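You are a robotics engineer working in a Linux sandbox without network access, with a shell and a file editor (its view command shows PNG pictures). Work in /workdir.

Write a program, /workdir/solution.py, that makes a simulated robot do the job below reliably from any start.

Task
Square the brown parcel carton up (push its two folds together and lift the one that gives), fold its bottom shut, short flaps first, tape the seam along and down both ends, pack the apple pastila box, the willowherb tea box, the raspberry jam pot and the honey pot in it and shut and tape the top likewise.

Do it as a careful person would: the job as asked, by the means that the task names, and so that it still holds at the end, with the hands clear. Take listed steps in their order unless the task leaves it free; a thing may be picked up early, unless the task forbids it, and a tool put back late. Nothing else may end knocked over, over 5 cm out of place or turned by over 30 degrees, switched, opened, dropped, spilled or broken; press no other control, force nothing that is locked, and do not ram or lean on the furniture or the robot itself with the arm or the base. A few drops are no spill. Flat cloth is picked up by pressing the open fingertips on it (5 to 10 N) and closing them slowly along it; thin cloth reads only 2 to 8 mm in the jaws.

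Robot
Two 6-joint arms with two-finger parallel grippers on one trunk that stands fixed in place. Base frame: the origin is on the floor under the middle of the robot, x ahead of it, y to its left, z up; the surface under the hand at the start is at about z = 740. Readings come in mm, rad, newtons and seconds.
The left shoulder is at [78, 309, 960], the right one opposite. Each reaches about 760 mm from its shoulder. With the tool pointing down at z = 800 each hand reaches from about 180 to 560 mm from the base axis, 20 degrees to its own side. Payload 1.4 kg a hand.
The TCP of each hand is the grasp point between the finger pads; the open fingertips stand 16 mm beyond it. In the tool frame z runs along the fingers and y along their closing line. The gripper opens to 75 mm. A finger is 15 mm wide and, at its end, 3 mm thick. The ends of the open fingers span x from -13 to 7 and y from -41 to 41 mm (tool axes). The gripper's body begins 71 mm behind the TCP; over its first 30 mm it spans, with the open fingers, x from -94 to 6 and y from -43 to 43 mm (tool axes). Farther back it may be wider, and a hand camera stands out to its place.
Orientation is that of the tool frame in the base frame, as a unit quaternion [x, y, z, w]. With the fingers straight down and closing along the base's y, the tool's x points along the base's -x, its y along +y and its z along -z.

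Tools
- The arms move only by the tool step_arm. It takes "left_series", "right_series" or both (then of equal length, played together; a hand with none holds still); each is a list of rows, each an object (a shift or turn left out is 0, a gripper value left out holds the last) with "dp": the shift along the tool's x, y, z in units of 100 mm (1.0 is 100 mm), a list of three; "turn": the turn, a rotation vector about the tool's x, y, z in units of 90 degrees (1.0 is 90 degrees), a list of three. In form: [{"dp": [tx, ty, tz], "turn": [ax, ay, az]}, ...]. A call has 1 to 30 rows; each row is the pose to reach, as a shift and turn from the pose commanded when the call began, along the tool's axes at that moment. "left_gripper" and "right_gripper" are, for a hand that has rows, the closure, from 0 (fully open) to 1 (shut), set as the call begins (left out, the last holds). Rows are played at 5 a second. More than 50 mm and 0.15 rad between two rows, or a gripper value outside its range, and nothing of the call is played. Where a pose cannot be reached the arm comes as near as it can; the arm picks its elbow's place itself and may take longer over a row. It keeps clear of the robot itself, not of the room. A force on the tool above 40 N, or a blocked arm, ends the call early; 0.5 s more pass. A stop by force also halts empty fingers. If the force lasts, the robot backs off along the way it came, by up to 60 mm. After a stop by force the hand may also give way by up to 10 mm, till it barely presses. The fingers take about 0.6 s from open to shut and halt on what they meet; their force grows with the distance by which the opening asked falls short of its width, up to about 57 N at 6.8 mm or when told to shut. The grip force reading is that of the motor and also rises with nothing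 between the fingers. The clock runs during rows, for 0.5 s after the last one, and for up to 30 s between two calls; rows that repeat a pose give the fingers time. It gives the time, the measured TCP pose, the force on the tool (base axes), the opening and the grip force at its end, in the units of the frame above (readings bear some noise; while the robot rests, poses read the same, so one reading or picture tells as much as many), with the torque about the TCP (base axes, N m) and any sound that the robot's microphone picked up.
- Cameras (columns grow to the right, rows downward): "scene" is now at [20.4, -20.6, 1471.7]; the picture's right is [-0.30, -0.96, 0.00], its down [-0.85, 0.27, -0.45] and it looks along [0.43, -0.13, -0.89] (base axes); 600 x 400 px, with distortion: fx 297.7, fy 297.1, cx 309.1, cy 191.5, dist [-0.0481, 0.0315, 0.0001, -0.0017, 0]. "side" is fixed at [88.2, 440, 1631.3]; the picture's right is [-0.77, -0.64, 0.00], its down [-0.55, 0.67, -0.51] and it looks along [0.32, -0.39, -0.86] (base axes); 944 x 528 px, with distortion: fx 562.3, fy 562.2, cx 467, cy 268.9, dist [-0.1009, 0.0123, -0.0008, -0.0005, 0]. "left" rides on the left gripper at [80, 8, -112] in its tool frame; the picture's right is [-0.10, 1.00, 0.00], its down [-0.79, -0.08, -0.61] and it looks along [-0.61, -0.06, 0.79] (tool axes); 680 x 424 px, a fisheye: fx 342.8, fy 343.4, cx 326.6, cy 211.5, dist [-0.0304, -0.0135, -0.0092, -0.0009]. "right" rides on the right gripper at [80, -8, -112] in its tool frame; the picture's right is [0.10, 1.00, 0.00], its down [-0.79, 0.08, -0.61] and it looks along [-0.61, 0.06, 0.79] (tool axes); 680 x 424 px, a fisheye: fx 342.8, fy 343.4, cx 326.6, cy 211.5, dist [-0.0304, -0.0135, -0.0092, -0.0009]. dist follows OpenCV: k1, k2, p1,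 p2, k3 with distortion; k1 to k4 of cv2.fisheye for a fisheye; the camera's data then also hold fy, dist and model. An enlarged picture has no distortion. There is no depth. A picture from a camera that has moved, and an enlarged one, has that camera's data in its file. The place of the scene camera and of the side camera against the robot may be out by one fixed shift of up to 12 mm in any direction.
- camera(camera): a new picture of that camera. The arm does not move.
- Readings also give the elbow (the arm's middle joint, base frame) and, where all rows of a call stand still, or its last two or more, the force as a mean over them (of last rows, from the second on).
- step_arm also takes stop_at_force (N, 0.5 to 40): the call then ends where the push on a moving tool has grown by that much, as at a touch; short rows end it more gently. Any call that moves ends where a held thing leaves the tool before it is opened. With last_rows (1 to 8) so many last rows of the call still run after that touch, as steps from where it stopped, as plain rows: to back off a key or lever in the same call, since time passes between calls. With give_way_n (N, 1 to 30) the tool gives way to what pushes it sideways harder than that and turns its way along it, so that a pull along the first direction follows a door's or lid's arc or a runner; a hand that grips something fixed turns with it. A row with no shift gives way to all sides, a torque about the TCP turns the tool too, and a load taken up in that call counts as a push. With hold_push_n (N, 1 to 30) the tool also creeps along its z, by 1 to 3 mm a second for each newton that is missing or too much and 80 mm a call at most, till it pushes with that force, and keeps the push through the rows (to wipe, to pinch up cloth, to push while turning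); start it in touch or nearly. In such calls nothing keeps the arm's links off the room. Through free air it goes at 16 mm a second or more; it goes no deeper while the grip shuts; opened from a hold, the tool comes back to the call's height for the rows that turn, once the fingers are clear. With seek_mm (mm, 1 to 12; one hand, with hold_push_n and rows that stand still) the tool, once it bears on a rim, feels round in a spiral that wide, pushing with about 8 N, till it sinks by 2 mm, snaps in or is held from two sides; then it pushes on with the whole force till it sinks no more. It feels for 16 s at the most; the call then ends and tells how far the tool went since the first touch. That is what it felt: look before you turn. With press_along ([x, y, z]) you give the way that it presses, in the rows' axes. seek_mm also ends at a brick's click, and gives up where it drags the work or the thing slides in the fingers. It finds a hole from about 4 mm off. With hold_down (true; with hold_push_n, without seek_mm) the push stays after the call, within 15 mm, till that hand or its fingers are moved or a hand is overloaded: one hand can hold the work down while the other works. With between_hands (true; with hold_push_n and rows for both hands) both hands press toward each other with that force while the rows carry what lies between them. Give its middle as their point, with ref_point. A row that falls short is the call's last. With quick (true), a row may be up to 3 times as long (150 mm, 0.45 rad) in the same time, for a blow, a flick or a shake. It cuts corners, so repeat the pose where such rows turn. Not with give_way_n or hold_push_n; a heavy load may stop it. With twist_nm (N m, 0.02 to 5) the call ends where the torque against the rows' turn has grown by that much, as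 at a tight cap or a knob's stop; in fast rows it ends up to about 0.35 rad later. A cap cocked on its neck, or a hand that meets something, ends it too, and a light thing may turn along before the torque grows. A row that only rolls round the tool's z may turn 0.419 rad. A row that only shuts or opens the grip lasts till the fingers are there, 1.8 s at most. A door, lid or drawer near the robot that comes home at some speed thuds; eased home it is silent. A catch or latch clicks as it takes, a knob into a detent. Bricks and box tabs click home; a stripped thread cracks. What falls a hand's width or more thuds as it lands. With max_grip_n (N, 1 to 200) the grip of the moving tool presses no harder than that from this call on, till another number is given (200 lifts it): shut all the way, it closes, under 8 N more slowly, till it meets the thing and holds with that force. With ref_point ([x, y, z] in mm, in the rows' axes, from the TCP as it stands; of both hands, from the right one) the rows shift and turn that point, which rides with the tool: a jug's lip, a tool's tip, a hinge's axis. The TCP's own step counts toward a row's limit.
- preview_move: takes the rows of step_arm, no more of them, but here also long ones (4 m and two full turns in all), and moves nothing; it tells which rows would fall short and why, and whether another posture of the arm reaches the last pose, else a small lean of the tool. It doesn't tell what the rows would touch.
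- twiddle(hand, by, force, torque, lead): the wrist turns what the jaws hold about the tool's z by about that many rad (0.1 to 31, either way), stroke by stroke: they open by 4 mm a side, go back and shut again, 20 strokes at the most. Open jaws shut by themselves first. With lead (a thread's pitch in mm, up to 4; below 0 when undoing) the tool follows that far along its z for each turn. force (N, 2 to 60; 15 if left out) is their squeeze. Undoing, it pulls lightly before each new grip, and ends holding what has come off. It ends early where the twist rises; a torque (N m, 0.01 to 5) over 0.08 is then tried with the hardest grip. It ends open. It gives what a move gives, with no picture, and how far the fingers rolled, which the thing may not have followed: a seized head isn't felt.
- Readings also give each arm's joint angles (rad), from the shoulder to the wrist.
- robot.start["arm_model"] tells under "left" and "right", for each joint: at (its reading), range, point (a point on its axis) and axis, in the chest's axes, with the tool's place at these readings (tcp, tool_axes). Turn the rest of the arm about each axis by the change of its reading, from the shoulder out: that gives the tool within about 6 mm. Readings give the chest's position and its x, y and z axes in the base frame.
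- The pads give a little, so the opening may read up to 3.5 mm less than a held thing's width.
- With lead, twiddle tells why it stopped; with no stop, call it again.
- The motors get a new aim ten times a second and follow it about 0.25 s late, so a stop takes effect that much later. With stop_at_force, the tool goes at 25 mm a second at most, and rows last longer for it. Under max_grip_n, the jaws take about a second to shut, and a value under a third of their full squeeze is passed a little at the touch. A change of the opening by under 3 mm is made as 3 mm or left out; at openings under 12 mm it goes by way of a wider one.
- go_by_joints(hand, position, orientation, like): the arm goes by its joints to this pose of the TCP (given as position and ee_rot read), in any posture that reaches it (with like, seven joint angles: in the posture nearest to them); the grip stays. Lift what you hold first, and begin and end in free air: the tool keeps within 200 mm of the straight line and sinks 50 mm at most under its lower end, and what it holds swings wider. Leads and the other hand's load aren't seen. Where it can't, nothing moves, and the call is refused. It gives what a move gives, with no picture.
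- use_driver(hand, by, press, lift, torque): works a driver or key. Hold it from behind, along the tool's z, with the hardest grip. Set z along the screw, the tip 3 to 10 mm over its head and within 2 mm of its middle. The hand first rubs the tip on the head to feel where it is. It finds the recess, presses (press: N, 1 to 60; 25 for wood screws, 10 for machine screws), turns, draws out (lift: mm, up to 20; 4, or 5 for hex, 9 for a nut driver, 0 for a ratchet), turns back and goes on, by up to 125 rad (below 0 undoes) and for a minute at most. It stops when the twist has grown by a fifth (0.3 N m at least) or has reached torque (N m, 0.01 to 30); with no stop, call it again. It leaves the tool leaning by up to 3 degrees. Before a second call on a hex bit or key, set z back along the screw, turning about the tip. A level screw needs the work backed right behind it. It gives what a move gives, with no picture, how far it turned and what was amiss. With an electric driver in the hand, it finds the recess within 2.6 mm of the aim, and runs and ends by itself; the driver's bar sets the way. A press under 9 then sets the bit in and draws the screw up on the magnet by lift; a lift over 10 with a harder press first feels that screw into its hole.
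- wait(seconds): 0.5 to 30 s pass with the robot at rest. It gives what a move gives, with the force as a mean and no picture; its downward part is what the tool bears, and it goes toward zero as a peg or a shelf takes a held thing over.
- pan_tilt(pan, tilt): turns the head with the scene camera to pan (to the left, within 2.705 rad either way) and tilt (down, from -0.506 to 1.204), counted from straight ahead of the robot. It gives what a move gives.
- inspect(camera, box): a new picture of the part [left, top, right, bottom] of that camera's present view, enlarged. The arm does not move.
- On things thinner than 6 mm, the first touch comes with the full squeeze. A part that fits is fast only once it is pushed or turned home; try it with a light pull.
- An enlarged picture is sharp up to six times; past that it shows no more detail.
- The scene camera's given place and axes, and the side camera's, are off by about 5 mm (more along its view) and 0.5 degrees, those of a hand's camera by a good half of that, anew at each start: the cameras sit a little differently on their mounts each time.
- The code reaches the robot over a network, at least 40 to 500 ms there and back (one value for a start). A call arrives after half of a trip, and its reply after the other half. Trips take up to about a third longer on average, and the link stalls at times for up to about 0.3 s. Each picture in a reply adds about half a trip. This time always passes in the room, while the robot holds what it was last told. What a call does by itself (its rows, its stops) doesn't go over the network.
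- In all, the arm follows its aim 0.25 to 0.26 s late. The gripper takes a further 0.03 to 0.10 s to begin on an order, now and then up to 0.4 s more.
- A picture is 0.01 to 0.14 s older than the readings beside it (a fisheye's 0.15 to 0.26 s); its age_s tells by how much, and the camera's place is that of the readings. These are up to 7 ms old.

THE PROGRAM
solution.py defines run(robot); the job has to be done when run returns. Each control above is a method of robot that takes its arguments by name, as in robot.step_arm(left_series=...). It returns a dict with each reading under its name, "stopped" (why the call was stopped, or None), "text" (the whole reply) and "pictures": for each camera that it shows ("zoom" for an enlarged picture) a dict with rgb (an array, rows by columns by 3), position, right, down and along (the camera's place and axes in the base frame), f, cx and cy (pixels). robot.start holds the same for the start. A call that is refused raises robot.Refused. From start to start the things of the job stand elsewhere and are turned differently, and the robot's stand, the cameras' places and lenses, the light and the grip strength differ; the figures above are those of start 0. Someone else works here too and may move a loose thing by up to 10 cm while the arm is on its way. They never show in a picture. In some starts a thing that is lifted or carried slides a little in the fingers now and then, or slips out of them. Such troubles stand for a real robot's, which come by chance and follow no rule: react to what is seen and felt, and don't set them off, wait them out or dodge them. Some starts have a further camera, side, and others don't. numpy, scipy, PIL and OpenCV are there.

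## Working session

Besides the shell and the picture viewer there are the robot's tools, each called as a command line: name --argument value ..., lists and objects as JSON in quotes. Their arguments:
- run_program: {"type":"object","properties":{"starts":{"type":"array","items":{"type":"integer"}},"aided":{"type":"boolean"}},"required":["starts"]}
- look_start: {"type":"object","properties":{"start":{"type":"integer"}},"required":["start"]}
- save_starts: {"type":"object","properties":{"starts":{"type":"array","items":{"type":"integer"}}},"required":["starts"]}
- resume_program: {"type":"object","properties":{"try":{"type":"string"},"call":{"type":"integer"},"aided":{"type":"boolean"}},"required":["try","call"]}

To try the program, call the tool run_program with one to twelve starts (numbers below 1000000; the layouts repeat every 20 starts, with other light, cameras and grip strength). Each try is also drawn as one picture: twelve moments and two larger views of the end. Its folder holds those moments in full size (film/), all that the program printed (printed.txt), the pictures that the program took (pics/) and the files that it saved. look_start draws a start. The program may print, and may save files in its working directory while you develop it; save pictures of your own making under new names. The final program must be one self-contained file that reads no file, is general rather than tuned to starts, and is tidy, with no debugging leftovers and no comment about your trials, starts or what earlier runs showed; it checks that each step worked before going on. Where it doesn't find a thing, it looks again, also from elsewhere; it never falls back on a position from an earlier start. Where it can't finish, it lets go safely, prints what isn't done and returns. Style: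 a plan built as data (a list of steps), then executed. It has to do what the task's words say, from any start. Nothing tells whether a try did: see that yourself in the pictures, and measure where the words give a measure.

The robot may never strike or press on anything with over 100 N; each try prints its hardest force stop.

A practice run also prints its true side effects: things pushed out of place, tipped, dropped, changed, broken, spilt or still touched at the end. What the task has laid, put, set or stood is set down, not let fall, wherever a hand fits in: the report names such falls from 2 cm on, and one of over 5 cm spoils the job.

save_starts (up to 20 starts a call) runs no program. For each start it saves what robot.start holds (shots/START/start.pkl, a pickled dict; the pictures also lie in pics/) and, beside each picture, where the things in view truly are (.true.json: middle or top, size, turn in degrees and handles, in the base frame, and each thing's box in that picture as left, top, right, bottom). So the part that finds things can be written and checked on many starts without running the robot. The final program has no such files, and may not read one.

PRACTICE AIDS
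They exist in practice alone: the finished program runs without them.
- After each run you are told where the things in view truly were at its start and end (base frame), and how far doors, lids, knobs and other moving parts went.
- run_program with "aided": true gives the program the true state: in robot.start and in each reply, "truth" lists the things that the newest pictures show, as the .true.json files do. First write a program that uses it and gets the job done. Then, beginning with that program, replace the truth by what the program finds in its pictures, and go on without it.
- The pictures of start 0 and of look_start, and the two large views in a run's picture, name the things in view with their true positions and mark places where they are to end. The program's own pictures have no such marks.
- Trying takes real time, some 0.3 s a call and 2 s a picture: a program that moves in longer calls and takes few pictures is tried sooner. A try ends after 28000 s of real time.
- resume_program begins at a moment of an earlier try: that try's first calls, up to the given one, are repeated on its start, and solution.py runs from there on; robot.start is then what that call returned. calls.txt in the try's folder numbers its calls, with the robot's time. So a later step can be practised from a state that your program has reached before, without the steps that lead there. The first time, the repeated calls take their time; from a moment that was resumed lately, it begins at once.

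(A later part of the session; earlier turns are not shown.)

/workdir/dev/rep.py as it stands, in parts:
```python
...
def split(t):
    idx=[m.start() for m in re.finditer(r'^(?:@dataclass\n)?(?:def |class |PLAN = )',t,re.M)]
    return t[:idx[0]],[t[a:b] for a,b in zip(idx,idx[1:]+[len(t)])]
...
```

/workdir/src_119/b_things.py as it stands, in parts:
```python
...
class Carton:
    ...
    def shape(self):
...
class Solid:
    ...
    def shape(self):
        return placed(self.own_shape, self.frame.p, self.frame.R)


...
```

run_program --starts '[62,63,64,65,66,67]'

```text
start 62: the program ran to its end; ended at 1075 s after 442 calls; force stops 0; side effects: none; picture: runs/119_start62/film.png
truly, at the start (base frame, mm): brown parcel carton middle [441.0, -174.0, 742.0], turned -102.0 degrees; apple pastila box middle [530.0, 130.0, 765.0], turned -86.0 degrees; brown parcel carton inside top [398.0, -164.0, 813.0], turned -102.0 degrees; willowherb tea box middle [613.0, 135.0, 783.0], turned -86.0 degrees; raspberry jam pot middle [439.0, 168.0, 785.0], turned -86.0 degrees; honey pot middle [445.0, 80.0, 785.0], turned -86.0 degrees; brown parcel carton back bottom flap middle [328.0, -292.0, 751.0], turned to 0.0 degrees (shut 90.0, open 0.0); brown parcel carton front bottom flap middle [357.0, -156.0, 742.0], turned to 0.0 degrees (shut 90.0, open 0.0); brown parcel carton left bottom flap middle [367.0, -127.0, 748.0], turned to 0.0 degrees (shut 90.0, open 0.0); brown parcel carton right bottom flap middle [325.0, -323.0, 744.0], turned to -0.0 degrees (shut 90.0, open 0.0); brown parcel carton back wall middle [412.0, -310.0, 751.0], turned to 178.0 degrees (shut 90.0, open 0.0); brown parcel carton left wall middle [448.0, -144.0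, 748.0], turned to 2.0 degrees (shut 90.0, open 0.0); brown parcel carton right wall middle [406.0, -340.0, 744.0], turned to 2.0 degrees (shut 90.0, open 0.0); brown parcel carton back top flap middle [497.0, -328.0, 751.0], turned to 0.0 degrees (shut 90.0, open 0.0); brown parcel carton front top flap middle [526.0, -191.0, 742.0], turned to 0.0 degrees (shut 90.0, open 0.0); brown parcel carton left top flap middle [528.0, -161.0, 748.0], turned to 0.0 degrees (shut 90.0, open 0.0)
truly, at the end (base frame, mm): brown parcel carton middle [507.0, -181.0, 792.0], turned -89.0 degrees; apple pastila box middle [399.0, -140.0, 765.0], turned -88.0 degrees; brown parcel carton inside top [436.0, -183.0, 748.0], turned -89.0 degrees; willowherb tea box middle [469.0, -125.0, 782.0], turned -89.0 degrees; raspberry jam pot middle [405.0, -243.0, 784.0], turned -69.0 degrees; radio tuning knob middle [391.0, -803.0, 946.0], turned to 0.0 degrees (shut 0.0, open 270.0); radio volume knob middle [438.0, -803.0, 946.0], turned to 0.0 degrees (shut 0.0, open 270.0); red tape gun middle [452.0, -568.0, 769.0], turned -7.0 degrees; radio middle [490.0, -854.0, 986.0], turned 180.0 degrees; brown parcel carton right wall middle [438.0, -285.0, 792.0], turned to 89.9 degrees (shut 90.0, open 0.0); brown parcel carton right top flap middle [437.0, -249.0, 839.0], turned to 90.0 degrees (shut 90.0, open 0.0)
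truly, parts that move: brown parcel carton back bottom flap turns from 90 (shut) to 0 (open) degrees: 0 at the start, -3 to 90.3 on the way, 90 at the end; brown parcel carton front bottom flap turns from 90 (shut) to 0 (open) degrees: 0 at the start, -0.1 to 90.3 on the way, 90 at the end; brown parcel carton left bottom flap turns from 90 (shut) to 0 (open) degrees: 0 at the start, -1.1 to 106.4 on the way, 89.7 at the end; brown parcel carton right bottom flap turns from 90 (shut) to 0 (open) degrees: -0 at the start, -0 to 113.2 on the way, 89.7 at the end; brown parcel carton back wall turns from 90 (shut) to 0 (open) degrees: 178 at the start, 45 to 178 on the way, 90.1 at the end; brown parcel carton left wall turns from 90 (shut) to 0 (open) degrees: 2 at the start, 2 to 135 on the way, 89.9 at the end; brown parcel carton right wall turns from 90 (shut) to 0 (open) degrees: 2 at the start, 2 to 135 on the way, 89.9 at the end; brown parcel carton back top flap turns from 90 (shut) to 0 (open) degrees: 0 at the start, -0.6 to 90.3 on the way, 90.3 at the end
The carton is packed, shut and taped.

start 63: the program ran to its end; ended at 1076 s after 454 calls; force stops 0; side effects: none; picture: runs/119_start63/film.png
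truly, at the start (base frame, mm): brown parcel carton middle [425.0, -174.0, 742.0], turned -101.0 degrees; apple pastila box middle [518.0, 111.0, 765.0], turned -83.0 degrees; brown parcel carton inside top [381.0, -166.0, 813.0], turned -101.0 degrees; willowherb tea box middle [601.0, 121.0, 783.0], turned -83.0 degrees; raspberry jam pot middle [425.0, 144.0, 785.0], turned -83.0 degrees; honey pot middle [436.0, 56.0, 785.0], turned -83.0 degrees; brown parcel carton front bottom flap middle [340.0, -158.0, 742.0], turned to 0.0 degrees (shut 90.0, open 0.0); brown parcel carton left bottom flap middle [349.0, -129.0, 748.0], turned to 0.0 degrees (shut 90.0, open 0.0); brown parcel carton back bottom flap middle [314.0, -296.0, 751.0], turned to 0.0 degrees (shut 90.0, open 0.0); brown parcel carton left wall middle [430.0, -144.0, 748.0], turned to 2.0 degrees (shut 90.0, open 0.0); brown parcel carton back wall middle [399.0, -312.0, 751.0], turned to 178.0 degrees (shut 90.0, open 0.0); brown parcel carton left top flap middle [511.0, -160.0, 748.0], turned to 0.0 degrees (shut 90.0, open 0.0); brown parcel carton front top flap middle [510.0, -190.0, 742.0], turned to 0.0 degrees (shut 90.0, open 0.0); brown parcel carton back top flap middle [484.0, -327.0, 751.0], turned to 0.0 degrees (shut 90.0, open 0.0); parcel goods board middle [510.0, 110.0, 744.0], turned -83.0 degrees
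truly, at the end (base frame, mm): brown parcel carton middle [508.0, -179.0, 792.0], turned -89.0 degrees; apple pastila box middle [401.0, -136.0, 765.0], turned -88.0 degrees; brown parcel carton inside top [437.0, -180.0, 748.0], turned -89.0 degrees; willowherb tea box middle [462.0, -126.0, 782.0], turned -93.0 degrees; honey pot middle [472.0, -234.0, 784.0], turned 119.0 degrees; radio tuning knob middle [391.0, -803.0, 946.0], turned to 0.0 degrees (shut 0.0, open 270.0); radio volume knob middle [438.0, -803.0, 946.0], turned to 0.0 degrees (shut 0.0, open 270.0); red tape gun middle [469.0, -588.0, 769.0], turned -12.0 degrees; radio middle [490.0, -854.0, 986.0], turned 180.0 degrees; brown parcel carton right wall middle [439.0, -282.0, 792.0], turned to 89.9 degrees (shut 90.0, open 0.0); brown parcel carton right top flap middle [438.0, -246.0, 839.0], turned to 90.0 degrees (shut 90.0, open 0.0)
truly, parts that move: brown parcel carton front bottom flap turns from 90 (shut) to 0 (open) degrees: 0 at the start, 0 to 90.3 on the way, 90 at the end; brown parcel carton left bottom flap turns from 90 (shut) to 0 (open) degrees: 0 at the start, -1.2 to 105.7 on the way, 89.7 at the end; brown parcel carton back bottom flap turns from 90 (shut) to 0 (open) degrees: 0 at the start, -5.6 to 90.3 on the way, 90 at the end; brown parcel carton left wall turns from 90 (shut) to 0 (open) degrees: 2 at the start, 2 to 135 on the way, 89.9 at the end; brown parcel carton back wall turns from 90 (shut) to 0 (open) degrees: 178 at the start, 45 to 178 on the way, 90.1 at the end; brown parcel carton left top flap turns from 90 (shut) to 0 (open) degrees: 0 at the start, 0 to 106.3 on the way, 90 at the end; brown parcel carton front top flap turns from 90 (shut) to 0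 (open) degrees: 0 at the start, -4 to 90.3 on the way, 90.3 at the end; brown parcel carton back top flap turns from 90 (shut) to 0 (open) degrees: 0 at the start, -0.3 to 90.3 on the way, 90.3 at the end
The carton is packed, shut and taped.

start 64: the program ran to its end; ended at 1218 s after 507 calls; force stops 0; side effects: none; picture: runs/119_start64/film.png
truly, at the start (base frame, mm): brown parcel carton middle [437.0, -175.0, 742.0], turned -75.0 degrees; apple pastila box middle [500.0, 108.0, 765.0], turned -76.0 degrees; brown parcel carton inside top [394.0, -187.0, 813.0], turned -75.0 degrees; willowherb tea box middle [582.0, 128.0, 783.0], turned -76.0 degrees; raspberry jam pot middle [404.0, 130.0, 785.0], turned -76.0 degrees; honey pot middle [425.0, 44.0, 785.0], turned -76.0 degrees; brown parcel carton left bottom flap middle [349.0, -168.0, 748.0], turned to 0.0 degrees (shut 90.0, open 0.0); brown parcel carton front bottom flap middle [353.0, -198.0, 742.0], turned to 0.0 degrees (shut 90.0, open 0.0); brown parcel carton left wall middle [429.0, -146.0, 748.0], turned to 2.0 degrees (shut 90.0, open 0.0); brown parcel carton back bottom flap middle [391.0, -333.0, 751.0], turned to 0.0 degrees (shut 90.0, open 0.0); brown parcel carton back wall middle [474.0, -310.0, 751.0], turned to 178.0 degrees (shut 90.0, open 0.0); brown parcel carton left top flap middle [508.0, -124.0, 748.0], turned to 0.0 degrees (shut 90.0, open 0.0); brown parcel carton front top flap middle [520.0, -152.0, 742.0], turned to 0.0 degrees (shut 90.0, open 0.0); brown parcel carton back top flap middle [557.0, -287.0, 751.0], turned to 0.0 degrees (shut 90.0, open 0.0); parcel goods board middle [492.0, 106.0, 744.0], turned -76.0 degrees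; red tape gun middle [490.0, -561.0, 769.0], turned -15.0 degrees
truly, at the end (base frame, mm): brown parcel carton middle [513.0, -195.0, 792.0], turned -89.0 degrees; apple pastila box middle [405.0, -152.0, 765.0], turned -87.0 degrees; brown parcel carton inside top [441.0, -196.0, 748.0], turned -89.0 degrees; willowherb tea box middle [461.0, -133.0, 782.0], turned -91.0 degrees; raspberry jam pot middle [406.0, -251.0, 784.0], turned -55.0 degrees; honey pot middle [469.0, -245.0, 784.0], turned 125.0 degrees; radio tuning knob middle [391.0, -803.0, 946.0], turned to 0.0 degrees (shut 0.0, open 270.0); radio volume knob middle [438.0, -803.0, 946.0], turned to 0.0 degrees (shut 0.0, open 270.0); red tape gun middle [492.0, -568.0, 769.0], turned -15.0 degrees; radio middle [490.0, -854.0, 986.0], turned 180.0 degrees; brown parcel carton right wall middle [442.0, -297.0, 792.0], turned to 90.1 degrees (shut 90.0, open 0.0); brown parcel carton right top flap middle [442.0, -262.0, 839.0], turned to 90.0 degrees (shut 90.0, open 0.0)
truly, parts that move: brown parcel carton left bottom flap turns from 90 (shut) to 0 (open) degrees: 0 at the start, -0.6 to 105.2 on the way, 89.7 at the end; brown parcel carton front bottom flap turns from 90 (shut) to 0 (open) degrees: 0 at the start, -1 to 90.4 on the way, 90 at the end; brown parcel carton left wall turns from 90 (shut) to 0 (open) degrees: 2 at the start, 2 to 135 on the way, 90.1 at the end; brown parcel carton back bottom flap turns from 90 (shut) to 0 (open) degrees: 0 at the start, -3.7 to 90.3 on the way, 90 at the end; brown parcel carton back wall turns from 90 (shut) to 0 (open) degrees: 178 at the start, 45 to 178 on the way, 89.9 at the end; brown parcel carton left top flap turns from 90 (shut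) to 0 (open) degrees: 0 at the start, -1.6 to 104.9 on the way, 90 at the end; brown parcel carton front top flap turns from 90 (shut) to 0 (open) degrees: 0 at the start, -2.7 to 90.3 on the way, 90.3 at the end; brown parcel carton back top flap turns from 90 (shut) to 0 (open) degrees: 0 at the start, -1 to 90.4 on the way, 90.3 at the end
shut and tape the bottom: a move was stopped (stopped in row 21 (right hand): the held thing left the tool; the commanded pose is now the measured one)
The carton is packed, shut and taped.

start 65: the program ran to its end; ended at 959 s after 456 calls; force stops 0; side effects: none; picture: runs/119_start65/film.png
truly, at the start (base frame, mm): brown parcel carton middle [449.0, -179.0, 742.0], turned -74.0 degrees; apple pastila box middle [529.0, 120.0, 765.0], turned -107.0 degrees; brown parcel carton inside top [406.0, -191.0, 813.0], turned -74.0 degrees; willowherb tea box middle [609.0, 95.0, 783.0], turned -107.0 degrees; raspberry jam pot middle [458.0, 188.0, 785.0], turned -107.0 degrees; honey pot middle [432.0, 104.0, 785.0], turned -107.0 degrees; brown parcel carton left bottom flap middle [362.0, -172.0, 748.0], turned to 0.0 degrees (shut 90.0, open 0.0); brown parcel carton front bottom flap middle [366.0, -202.0, 742.0], turned to 0.0 degrees (shut 90.0, open 0.0); brown parcel carton left wall middle [441.0, -150.0, 748.0], turned to 2.0 degrees (shut 90.0, open 0.0); brown parcel carton left top flap middle [521.0, -128.0, 748.0], turned to 0.0 degrees (shut 90.0, open 0.0); brown parcel carton back bottom flap middle [404.0, -336.0, 751.0], turned to 0.0 degrees (shut 90.0, open 0.0); brown parcel carton front top flap middle [533.0, -156.0, 742.0], turned to 0.0 degrees (shut 90.0, open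 0.0); brown parcel carton back wall middle [487.0, -313.0, 751.0], turned to 178.0 degrees (shut 90.0, open 0.0); brown parcel carton back top flap middle [570.0, -290.0, 751.0], turned to 0.0 degrees (shut 90.0, open 0.0); parcel goods board middle [521.0, 122.0, 744.0], turned -107.0 degrees
truly, at the end (base frame, mm): brown parcel carton middle [508.0, -183.0, 792.0], turned -91.0 degrees; apple pastila box middle [406.0, -138.0, 765.0], turned -92.0 degrees; brown parcel carton inside top [436.0, -182.0, 748.0], turned -91.0 degrees; willowherb tea box middle [463.0, -127.0, 782.0], turned -92.0 degrees; raspberry jam pot middle [402.0, -240.0, 784.0], turned -88.0 degrees; honey pot middle [467.0, -241.0, 784.0], turned 94.0 degrees; radio tuning knob middle [392.0, -802.0, 946.0], turned to 0.0 degrees (shut 0.0, open 270.0); radio volume knob middle [438.0, -802.0, 946.0], turned to 0.0 degrees (shut 0.0, open 270.0); red tape gun middle [494.0, -540.0, 769.0], turned -20.0 degrees; radio middle [490.0, -854.0, 986.0], turned -180.0 degrees; brown parcel carton right wall middle [434.0, -284.0, 792.0], turned to 89.7 degrees (shut 90.0, open 0.0); brown parcel carton right top flap middle [435.0, -249.0, 839.0], turned to 90.0 degrees (shut 90.0, open 0.0)
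truly, parts that move: brown parcel carton left bottom flap turns from 90 (shut) to 0 (open) degrees: 0 at the start, -0.8 to 105.2 on the way, 89.7 at the end; brown parcel carton front bottom flap turns from 90 (shut) to 0 (open) degrees: 0 at the start, -1 to 90.3 on the way, 90 at the end; brown parcel carton left wall turns from 90 (shut) to 0 (open) degrees: 2 at the start, 2 to 135 on the way, 89.7 at the end; brown parcel carton left top flap turns from 90 (shut) to 0 (open) degrees: 0 at the start, 0 to 102.1 on the way, 90 at the end; brown parcel carton back bottom flap turns from 90 (shut) to 0 (open) degrees: 0 at the start, -3.4 to 90.3 on the way, 90 at the end; brown parcel carton front top flap turns from 90 (shut) to 0 (open) degrees: 0 at the start, -2.9 to 90.3 on the way, 90.3 at the end; brown parcel carton back wall turns from 90 (shut) to 0 (open) degrees: 178 at the start, 45 to 178 on the way, 90.3 at the end; brown parcel carton back top flap turns from 90 (shut) to 0 (open) degrees: 0 at the start, -0.5 to 90.4 on the way, 90.3 at the end
The carton is packed, shut and taped.

start 66: the program ran to its end; ended at 947 s after 452 calls; force stops 0; side effects: none; picture: runs/119_start66/film.png
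truly, at the start (base frame, mm): brown parcel carton middle [432.0, -151.0, 742.0], turned -80.0 degrees; apple pastila box middle [479.0, 97.0, 765.0], turned -73.0 degrees; brown parcel carton inside top [388.0, -159.0, 813.0], turned -80.0 degrees; willowherb tea box middle [560.0, 121.0, 783.0], turned -73.0 degrees; raspberry jam pot middle [382.0, 113.0, 785.0], turned -73.0 degrees; honey pot middle [408.0, 29.0, 785.0], turned -73.0 degrees; brown parcel carton front bottom flap middle [347.0, -166.0, 742.0], turned to 0.0 degrees (shut 90.0, open 0.0); brown parcel carton left bottom flap middle [346.0, -136.0, 748.0], turned to 0.0 degrees (shut 90.0, open 0.0); brown parcel carton back bottom flap middle [372.0, -304.0, 751.0], turned to 0.0 degrees (shut 90.0, open 0.0); brown parcel carton left wall middle [427.0, -121.0, 748.0], turned to 2.0 degrees (shut 90.0, open 0.0); brown parcel carton back wall middle [457.0, -289.0, 751.0], turned to 178.0 degrees (shut 90.0, open 0.0); brown parcel carton left top flap middle [508.0, -107.0, 748.0], turned to 0.0 degrees (shut 90.0, open 0.0); brown parcel carton front top flap middle [517.0, -136.0, 742.0], turned to 0.0 degrees (shut 90.0, open 0.0); brown parcel carton back top flap middle [542.0, -273.0, 751.0], turned to 0.0 degrees (shut 90.0, open 0.0); parcel goods board middle [472.0, 94.0, 744.0], turned -73.0 degrees; red tape gun middle [450.0, -571.0, 769.0], turned -6.0 degrees
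truly, at the end (base frame, mm): brown parcel carton middle [518.0, -181.0, 792.0], turned -90.0 degrees; apple pastila box middle [415.0, -136.0, 765.0], turned -91.0 degrees; brown parcel carton inside top [446.0, -181.0, 748.0], turned -90.0 degrees; willowherb tea box middle [476.0, -129.0, 782.0], turned -99.0 degrees; raspberry jam pot middle [414.0, -238.0, 784.0], turned -56.0 degrees; honey pot middle [476.0, -238.0, 784.0], turned 123.0 degrees; radio tuning knob middle [391.0, -803.0, 946.0], turned to 0.0 degrees (shut 0.0, open 270.0); radio volume knob middle [438.0, -803.0, 946.0], turned to 0.0 degrees (shut 0.0, open 270.0); red tape gun middle [450.0, -574.0, 769.0], turned -7.0 degrees; radio middle [490.0, -854.0, 986.0], turned 180.0 degrees; brown parcel carton right wall middle [446.0, -283.0, 792.0], turned to 90.0 degrees (shut 90.0, open 0.0); brown parcel carton right top flap middle [446.0, -247.0, 839.0], turned to 90.0 degrees (shut 90.0, open 0.0)
truly, parts that move: brown parcel carton front bottom flap turns from 90 (shut) to 0 (open) degrees: 0 at the start, -1.2 to 90.3 on the way, 90 at the end; brown parcel carton left bottom flap turns from 90 (shut) to 0 (open) degrees: 0 at the start, -0.5 to 103.1 on the way, 89.7 at the end; brown parcel carton back bottom flap turns from 90 (shut) to 0 (open) degrees: 0 at the start, -3.8 to 90.3 on the way, 90 at the end; brown parcel carton left wall turns from 90 (shut) to 0 (open) degrees: 2 at the start, 2 to 135 on the way, 90 at the end; brown parcel carton back wall turns from 90 (shut) to 0 (open) degrees: 178 at the start, 45 to 178 on the way, 90 at the end; brown parcel carton left top flap turns from 90 (shut) to 0 (open) degrees: 0 at the start, 0 to 104.2 on the way, 90 at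 the end; brown parcel carton front top flap turns from 90 (shut) to 0 (open) degrees: 0 at the start, -2 to 90.3 on the way, 90.3 at the end; brown parcel carton back top flap turns from 90 (shut) to 0 (open) degrees: 0 at the start, -1.5 to 90.4 on the way, 90.3 at the end
The carton is packed, shut and taped.

start 67: the program ran to its end; ended at 1020 s after 454 calls; force stops 0; side effects: none; picture: runs/119_start67/film.png
truly, at the start (base frame, mm): brown parcel carton middle [427.0, -190.0, 742.0], turned -85.0 degrees; apple pastila box middle [509.0, 97.0, 765.0], turned -86.0 degrees; brown parcel carton inside top [382.0, -193.0, 813.0], turned -85.0 degrees; willowherb tea box middle [593.0, 103.0, 783.0], turned -86.0 degrees; raspberry jam pot middle [419.0, 135.0, 785.0], turned -86.0 degrees; honey pot middle [424.0, 47.0, 785.0], turned -86.0 degrees; brown parcel carton left bottom flap middle [342.0, -166.0, 748.0], turned to 0.0 degrees (shut 90.0, open 0.0); brown parcel carton front bottom flap middle [341.0, -197.0, 742.0], turned to 0.0 degrees (shut 90.0, open 0.0); brown parcel carton left wall middle [424.0, -160.0, 748.0], turned to 2.0 degrees (shut 90.0, open 0.0); brown parcel carton back bottom flap middle [352.0, -336.0, 751.0], turned to 0.0 degrees (shut 90.0, open 0.0); brown parcel carton back wall middle [438.0, -329.0, 751.0], turned to 178.0 degrees (shut 90.0, open 0.0); brown parcel carton left top flap middle [506.0, -153.0, 748.0], turned to 0.0 degrees (shut 90.0, open 0.0); brown parcel carton front top flap middle [513.0, -183.0, 742.0], turned to 0.0 degrees (shut 90.0, open 0.0); brown parcel carton back top flap middle [524.0, -322.0, 751.0], turned to 0.0 degrees (shut 90.0, open 0.0); parcel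 goods board middle [501.0, 97.0, 744.0], turned -86.0 degrees
truly, at the end (base frame, mm): brown parcel carton middle [510.0, -187.0, 792.0], turned -88.0 degrees; apple pastila box middle [402.0, -148.0, 765.0], turned -84.0 degrees; brown parcel carton inside top [438.0, -190.0, 748.0], turned -88.0 degrees; willowherb tea box middle [456.0, -128.0, 782.0], turned -90.0 degrees; raspberry jam pot middle [403.0, -245.0, 784.0], turned -65.0 degrees; honey pot middle [465.0, -239.0, 784.0], turned 117.0 degrees; radio tuning knob middle [391.0, -803.0, 946.0], turned to 0.0 degrees (shut 0.0, open 270.0); radio volume knob middle [438.0, -803.0, 946.0], turned to 0.0 degrees (shut 0.0, open 270.0); red tape gun middle [458.0, -577.0, 769.0], turned -18.0 degrees; radio middle [490.0, -854.0, 986.0], turned 180.0 degrees; brown parcel carton right wall middle [442.0, -292.0, 792.0], turned to 89.8 degrees (shut 90.0, open 0.0); brown parcel carton right top flap middle [441.0, -256.0, 839.0], turned to 90.0 degrees (shut 90.0, open 0.0)
truly, parts that move: brown parcel carton left bottom flap turns from 90 (shut) to 0 (open) degrees: 0 at the start, -0.7 to 104.4 on the way, 89.7 at the end; brown parcel carton front bottom flap turns from 90 (shut) to 0 (open) degrees: 0 at the start, -0.1 to 90.3 on the way, 90 at the end; brown parcel carton left wall turns from 90 (shut) to 0 (open) degrees: 2 at the start, 2 to 135 on the way, 89.8 at the end; brown parcel carton back bottom flap turns from 90 (shut) to 0 (open) degrees: 0 at the start, -1.9 to 90.3 on the way, 90 at the end; brown parcel carton back wall turns from 90 (shut) to 0 (open) degrees: 178 at the start, 45 to 178 on the way, 90.2 at the end; brown parcel carton left top flap turns from 90 (shut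) to 0 (open) degrees: 0 at the start, -1 to 105.1 on the way, 90 at the end; brown parcel carton front top flap turns from 90 (shut) to 0 (open) degrees: 0 at the start, -1.7 to 90.3 on the way, 90.3 at the end; brown parcel carton back top flap turns from 90 (shut) to 0 (open) degrees: 0 at the start, -1.1 to 90.3 on the way, 90.3 at the end
The carton is packed, shut and taped.
```

```bash
cd /workdir && ls runs/119_start62 runs/119_start62/film; ls runs/119_start62/pics | grep png | tr '\n' ' '; head -5 runs/119_start62/calls.txt; cat dev/mont.py
```

```text
runs/119_start62:
calls.txt
film
film.png
pics
printed.txt
solution.py

runs/119_start62/film:
00_0s.png
01_43s.png
02_81s.png
03_109s.png
04_161s.png
05_235s.png
06_335s.png
07_485s.png
08_672s.png
09_786s.png
10_949s.png
11_1075s.png
000_left.png 000_right.png 000_scene.png 000_side.png 003_scene.png 004_zoom.png 008_left.png 011_left.png 013_left.png 016_left.png 019_left.png 021_left.png 024_left.png 026_left.png 030_right.png 033_right.png 037_right.png 039_right.png 043_right.png 046_right.png 048_right.png 051_right.png 053_zoom.png 054_zoom.png 056_zoom.png 059_zoom.png 072_zoom.png 075_zoom.png 079_zoom.png 082_zoom.png 098_zoom.png 109_zoom.png 112_zoom.png 123_zoom.png 127_zoom.png 136_zoom.png 146_zoom.png 151_zoom.png 167_zoom.png 184_zoom.png 186_zoom.png 188_zoom.png 193_right.png 196_right.png 198_zoom.png 204_zoom.png 240_zoom.png 241_zoom.png 244_left.png 245_right.png 247_zoom.png 257_zoom.png 261_zoom.png 270_zoom.png 272_zoom.png 275_left.png 277_left.png 282_zoom.png 294_zoom.png 296_left.png 299_left.png 304_zoom.png 316_zoom.png 318_left.png 320_left.png 326_zoom.png 336_zoom.png 338_left.png 341_left.png 347_zoom.png 358_zoom.png 368_zoom.png 371_zoom.png 380_zoom.png 390_zoom.png 393_zoom.png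 408_zoom.png 421_zoom.png 423_zoom.png 425_zoom.png 429_right.png 433_right.png 435_zoom.png 442_zoom.png 475_zoom.png 476_zoom.png 478_left.png 479_right.png 481_zoom.png 484_zoom.png 495_zoom.png 1 3.3 s step_arm
2 4.9 s pan_tilt
3 5.4 s camera
4 6.0 s inspect
5 13.2 s step_arm
import sys, cv2, numpy as np
import os; os.path.exists("/workdir/view/a.png") and os.remove("/workdir/view/a.png")
def mont(files, out, cols=3, w=None, labels=True):
    ims=[cv2.imread(f) if isinstance(f,str) else f for f in files]
    if w is None: w=ims[0].shape[1]
    ims=[cv2.resize(i,(w,int(i.shape[0]*w/i.shape[1])),interpolation=cv2.INTER_AREA if i.shape[1]>w else cv2.INTER_CUBIC) for i in ims]
    h=max(i.shape[0] for i in ims)
    rows=(len(ims)+cols-1)//cols
    M=np.zeros((rows*h,cols*w,3),np.uint8)
    for k,i in enumerate(ims):
        r,c=divmod(k,cols)
        if labels and isinstance(files[k],str):
            t='/'.join(files[k].replace('/pics','').replace('.png','').split('/')[-2:])
            cv2.putText(i,t,(4,14),0,0.45,(0,0,0),3); cv2.putText(i,t,(4,14),0,0.45,(0,255,255),1)
        M[r*h:r*h+i.shape[0],c*w:(c+1)*w]=i
    cv2.imwrite(out,M)
if __name__=='__main__':
    mont(sys.argv[4:],sys.argv[1],int(sys.argv[2]),int(sys.argv[3]))
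```

```bash
cd /workdir && cat > dev/proof.py <<'EOF'
"""proof.py DIR...: one row a run: bottom seam, both ends, goods in the open carton, top seam, both ends"""
import sys,glob,cv2,numpy as np
rows=[]
for d in sys.argv[1:]:
    F=sorted(glob.glob(d+'/pics/*.png')); K=''.join(f.split('_')[-1][0] for f in F)
    T=[i for i in range(len(K)) if K[i:i+3]=='zlr']
    last=max(i for i in range(len(K)) if K[i:i+3]=='llz')
    b=[t for t in T if t<last][-1]; t=T[-1]
    def cut(f,zoom=1.0):
        im=cv2.imread(f); h,w=im.shape[:2]
        if 'zoom' in f: s=int(h/2/zoom); im=im[h//2-s:h//2+s,w//2-int(s*1.15):w//2+int(s*1.15)]
        return cv2.resize(im,(int(190*im.shape[1]/im.shape[0]),190),interpolation=cv2.INTER_AREA)
    def hand(f):
        im=cv2.imread(f); w=im.shape[1]
        im=im[:330,:380] if 'left' in f else im[:330,w-400:w-20]
        return cv2.resize(im[::-1,::-1],(219,190),interpolation=cv2.INTER_AREA)
    r=np.hstack([cut(F[b]),hand(F[b+1]),hand(F[b+2]),cut(F[last+3],1.25),cut(F[t]),hand(F[t+1]),hand(F[t+2])])
    r=cv2.resize(r,(1530,190)); cv2.putText(r,d.split('/')[-1],(4,14),0,0.5,(0,255,255),1); rows.append(r)
cv2.imwrite('/workdir/view/a.png',np.vstack(rows))
EOF
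python3 dev/proof.py runs/119_start6?
```

```text
(no output)
```

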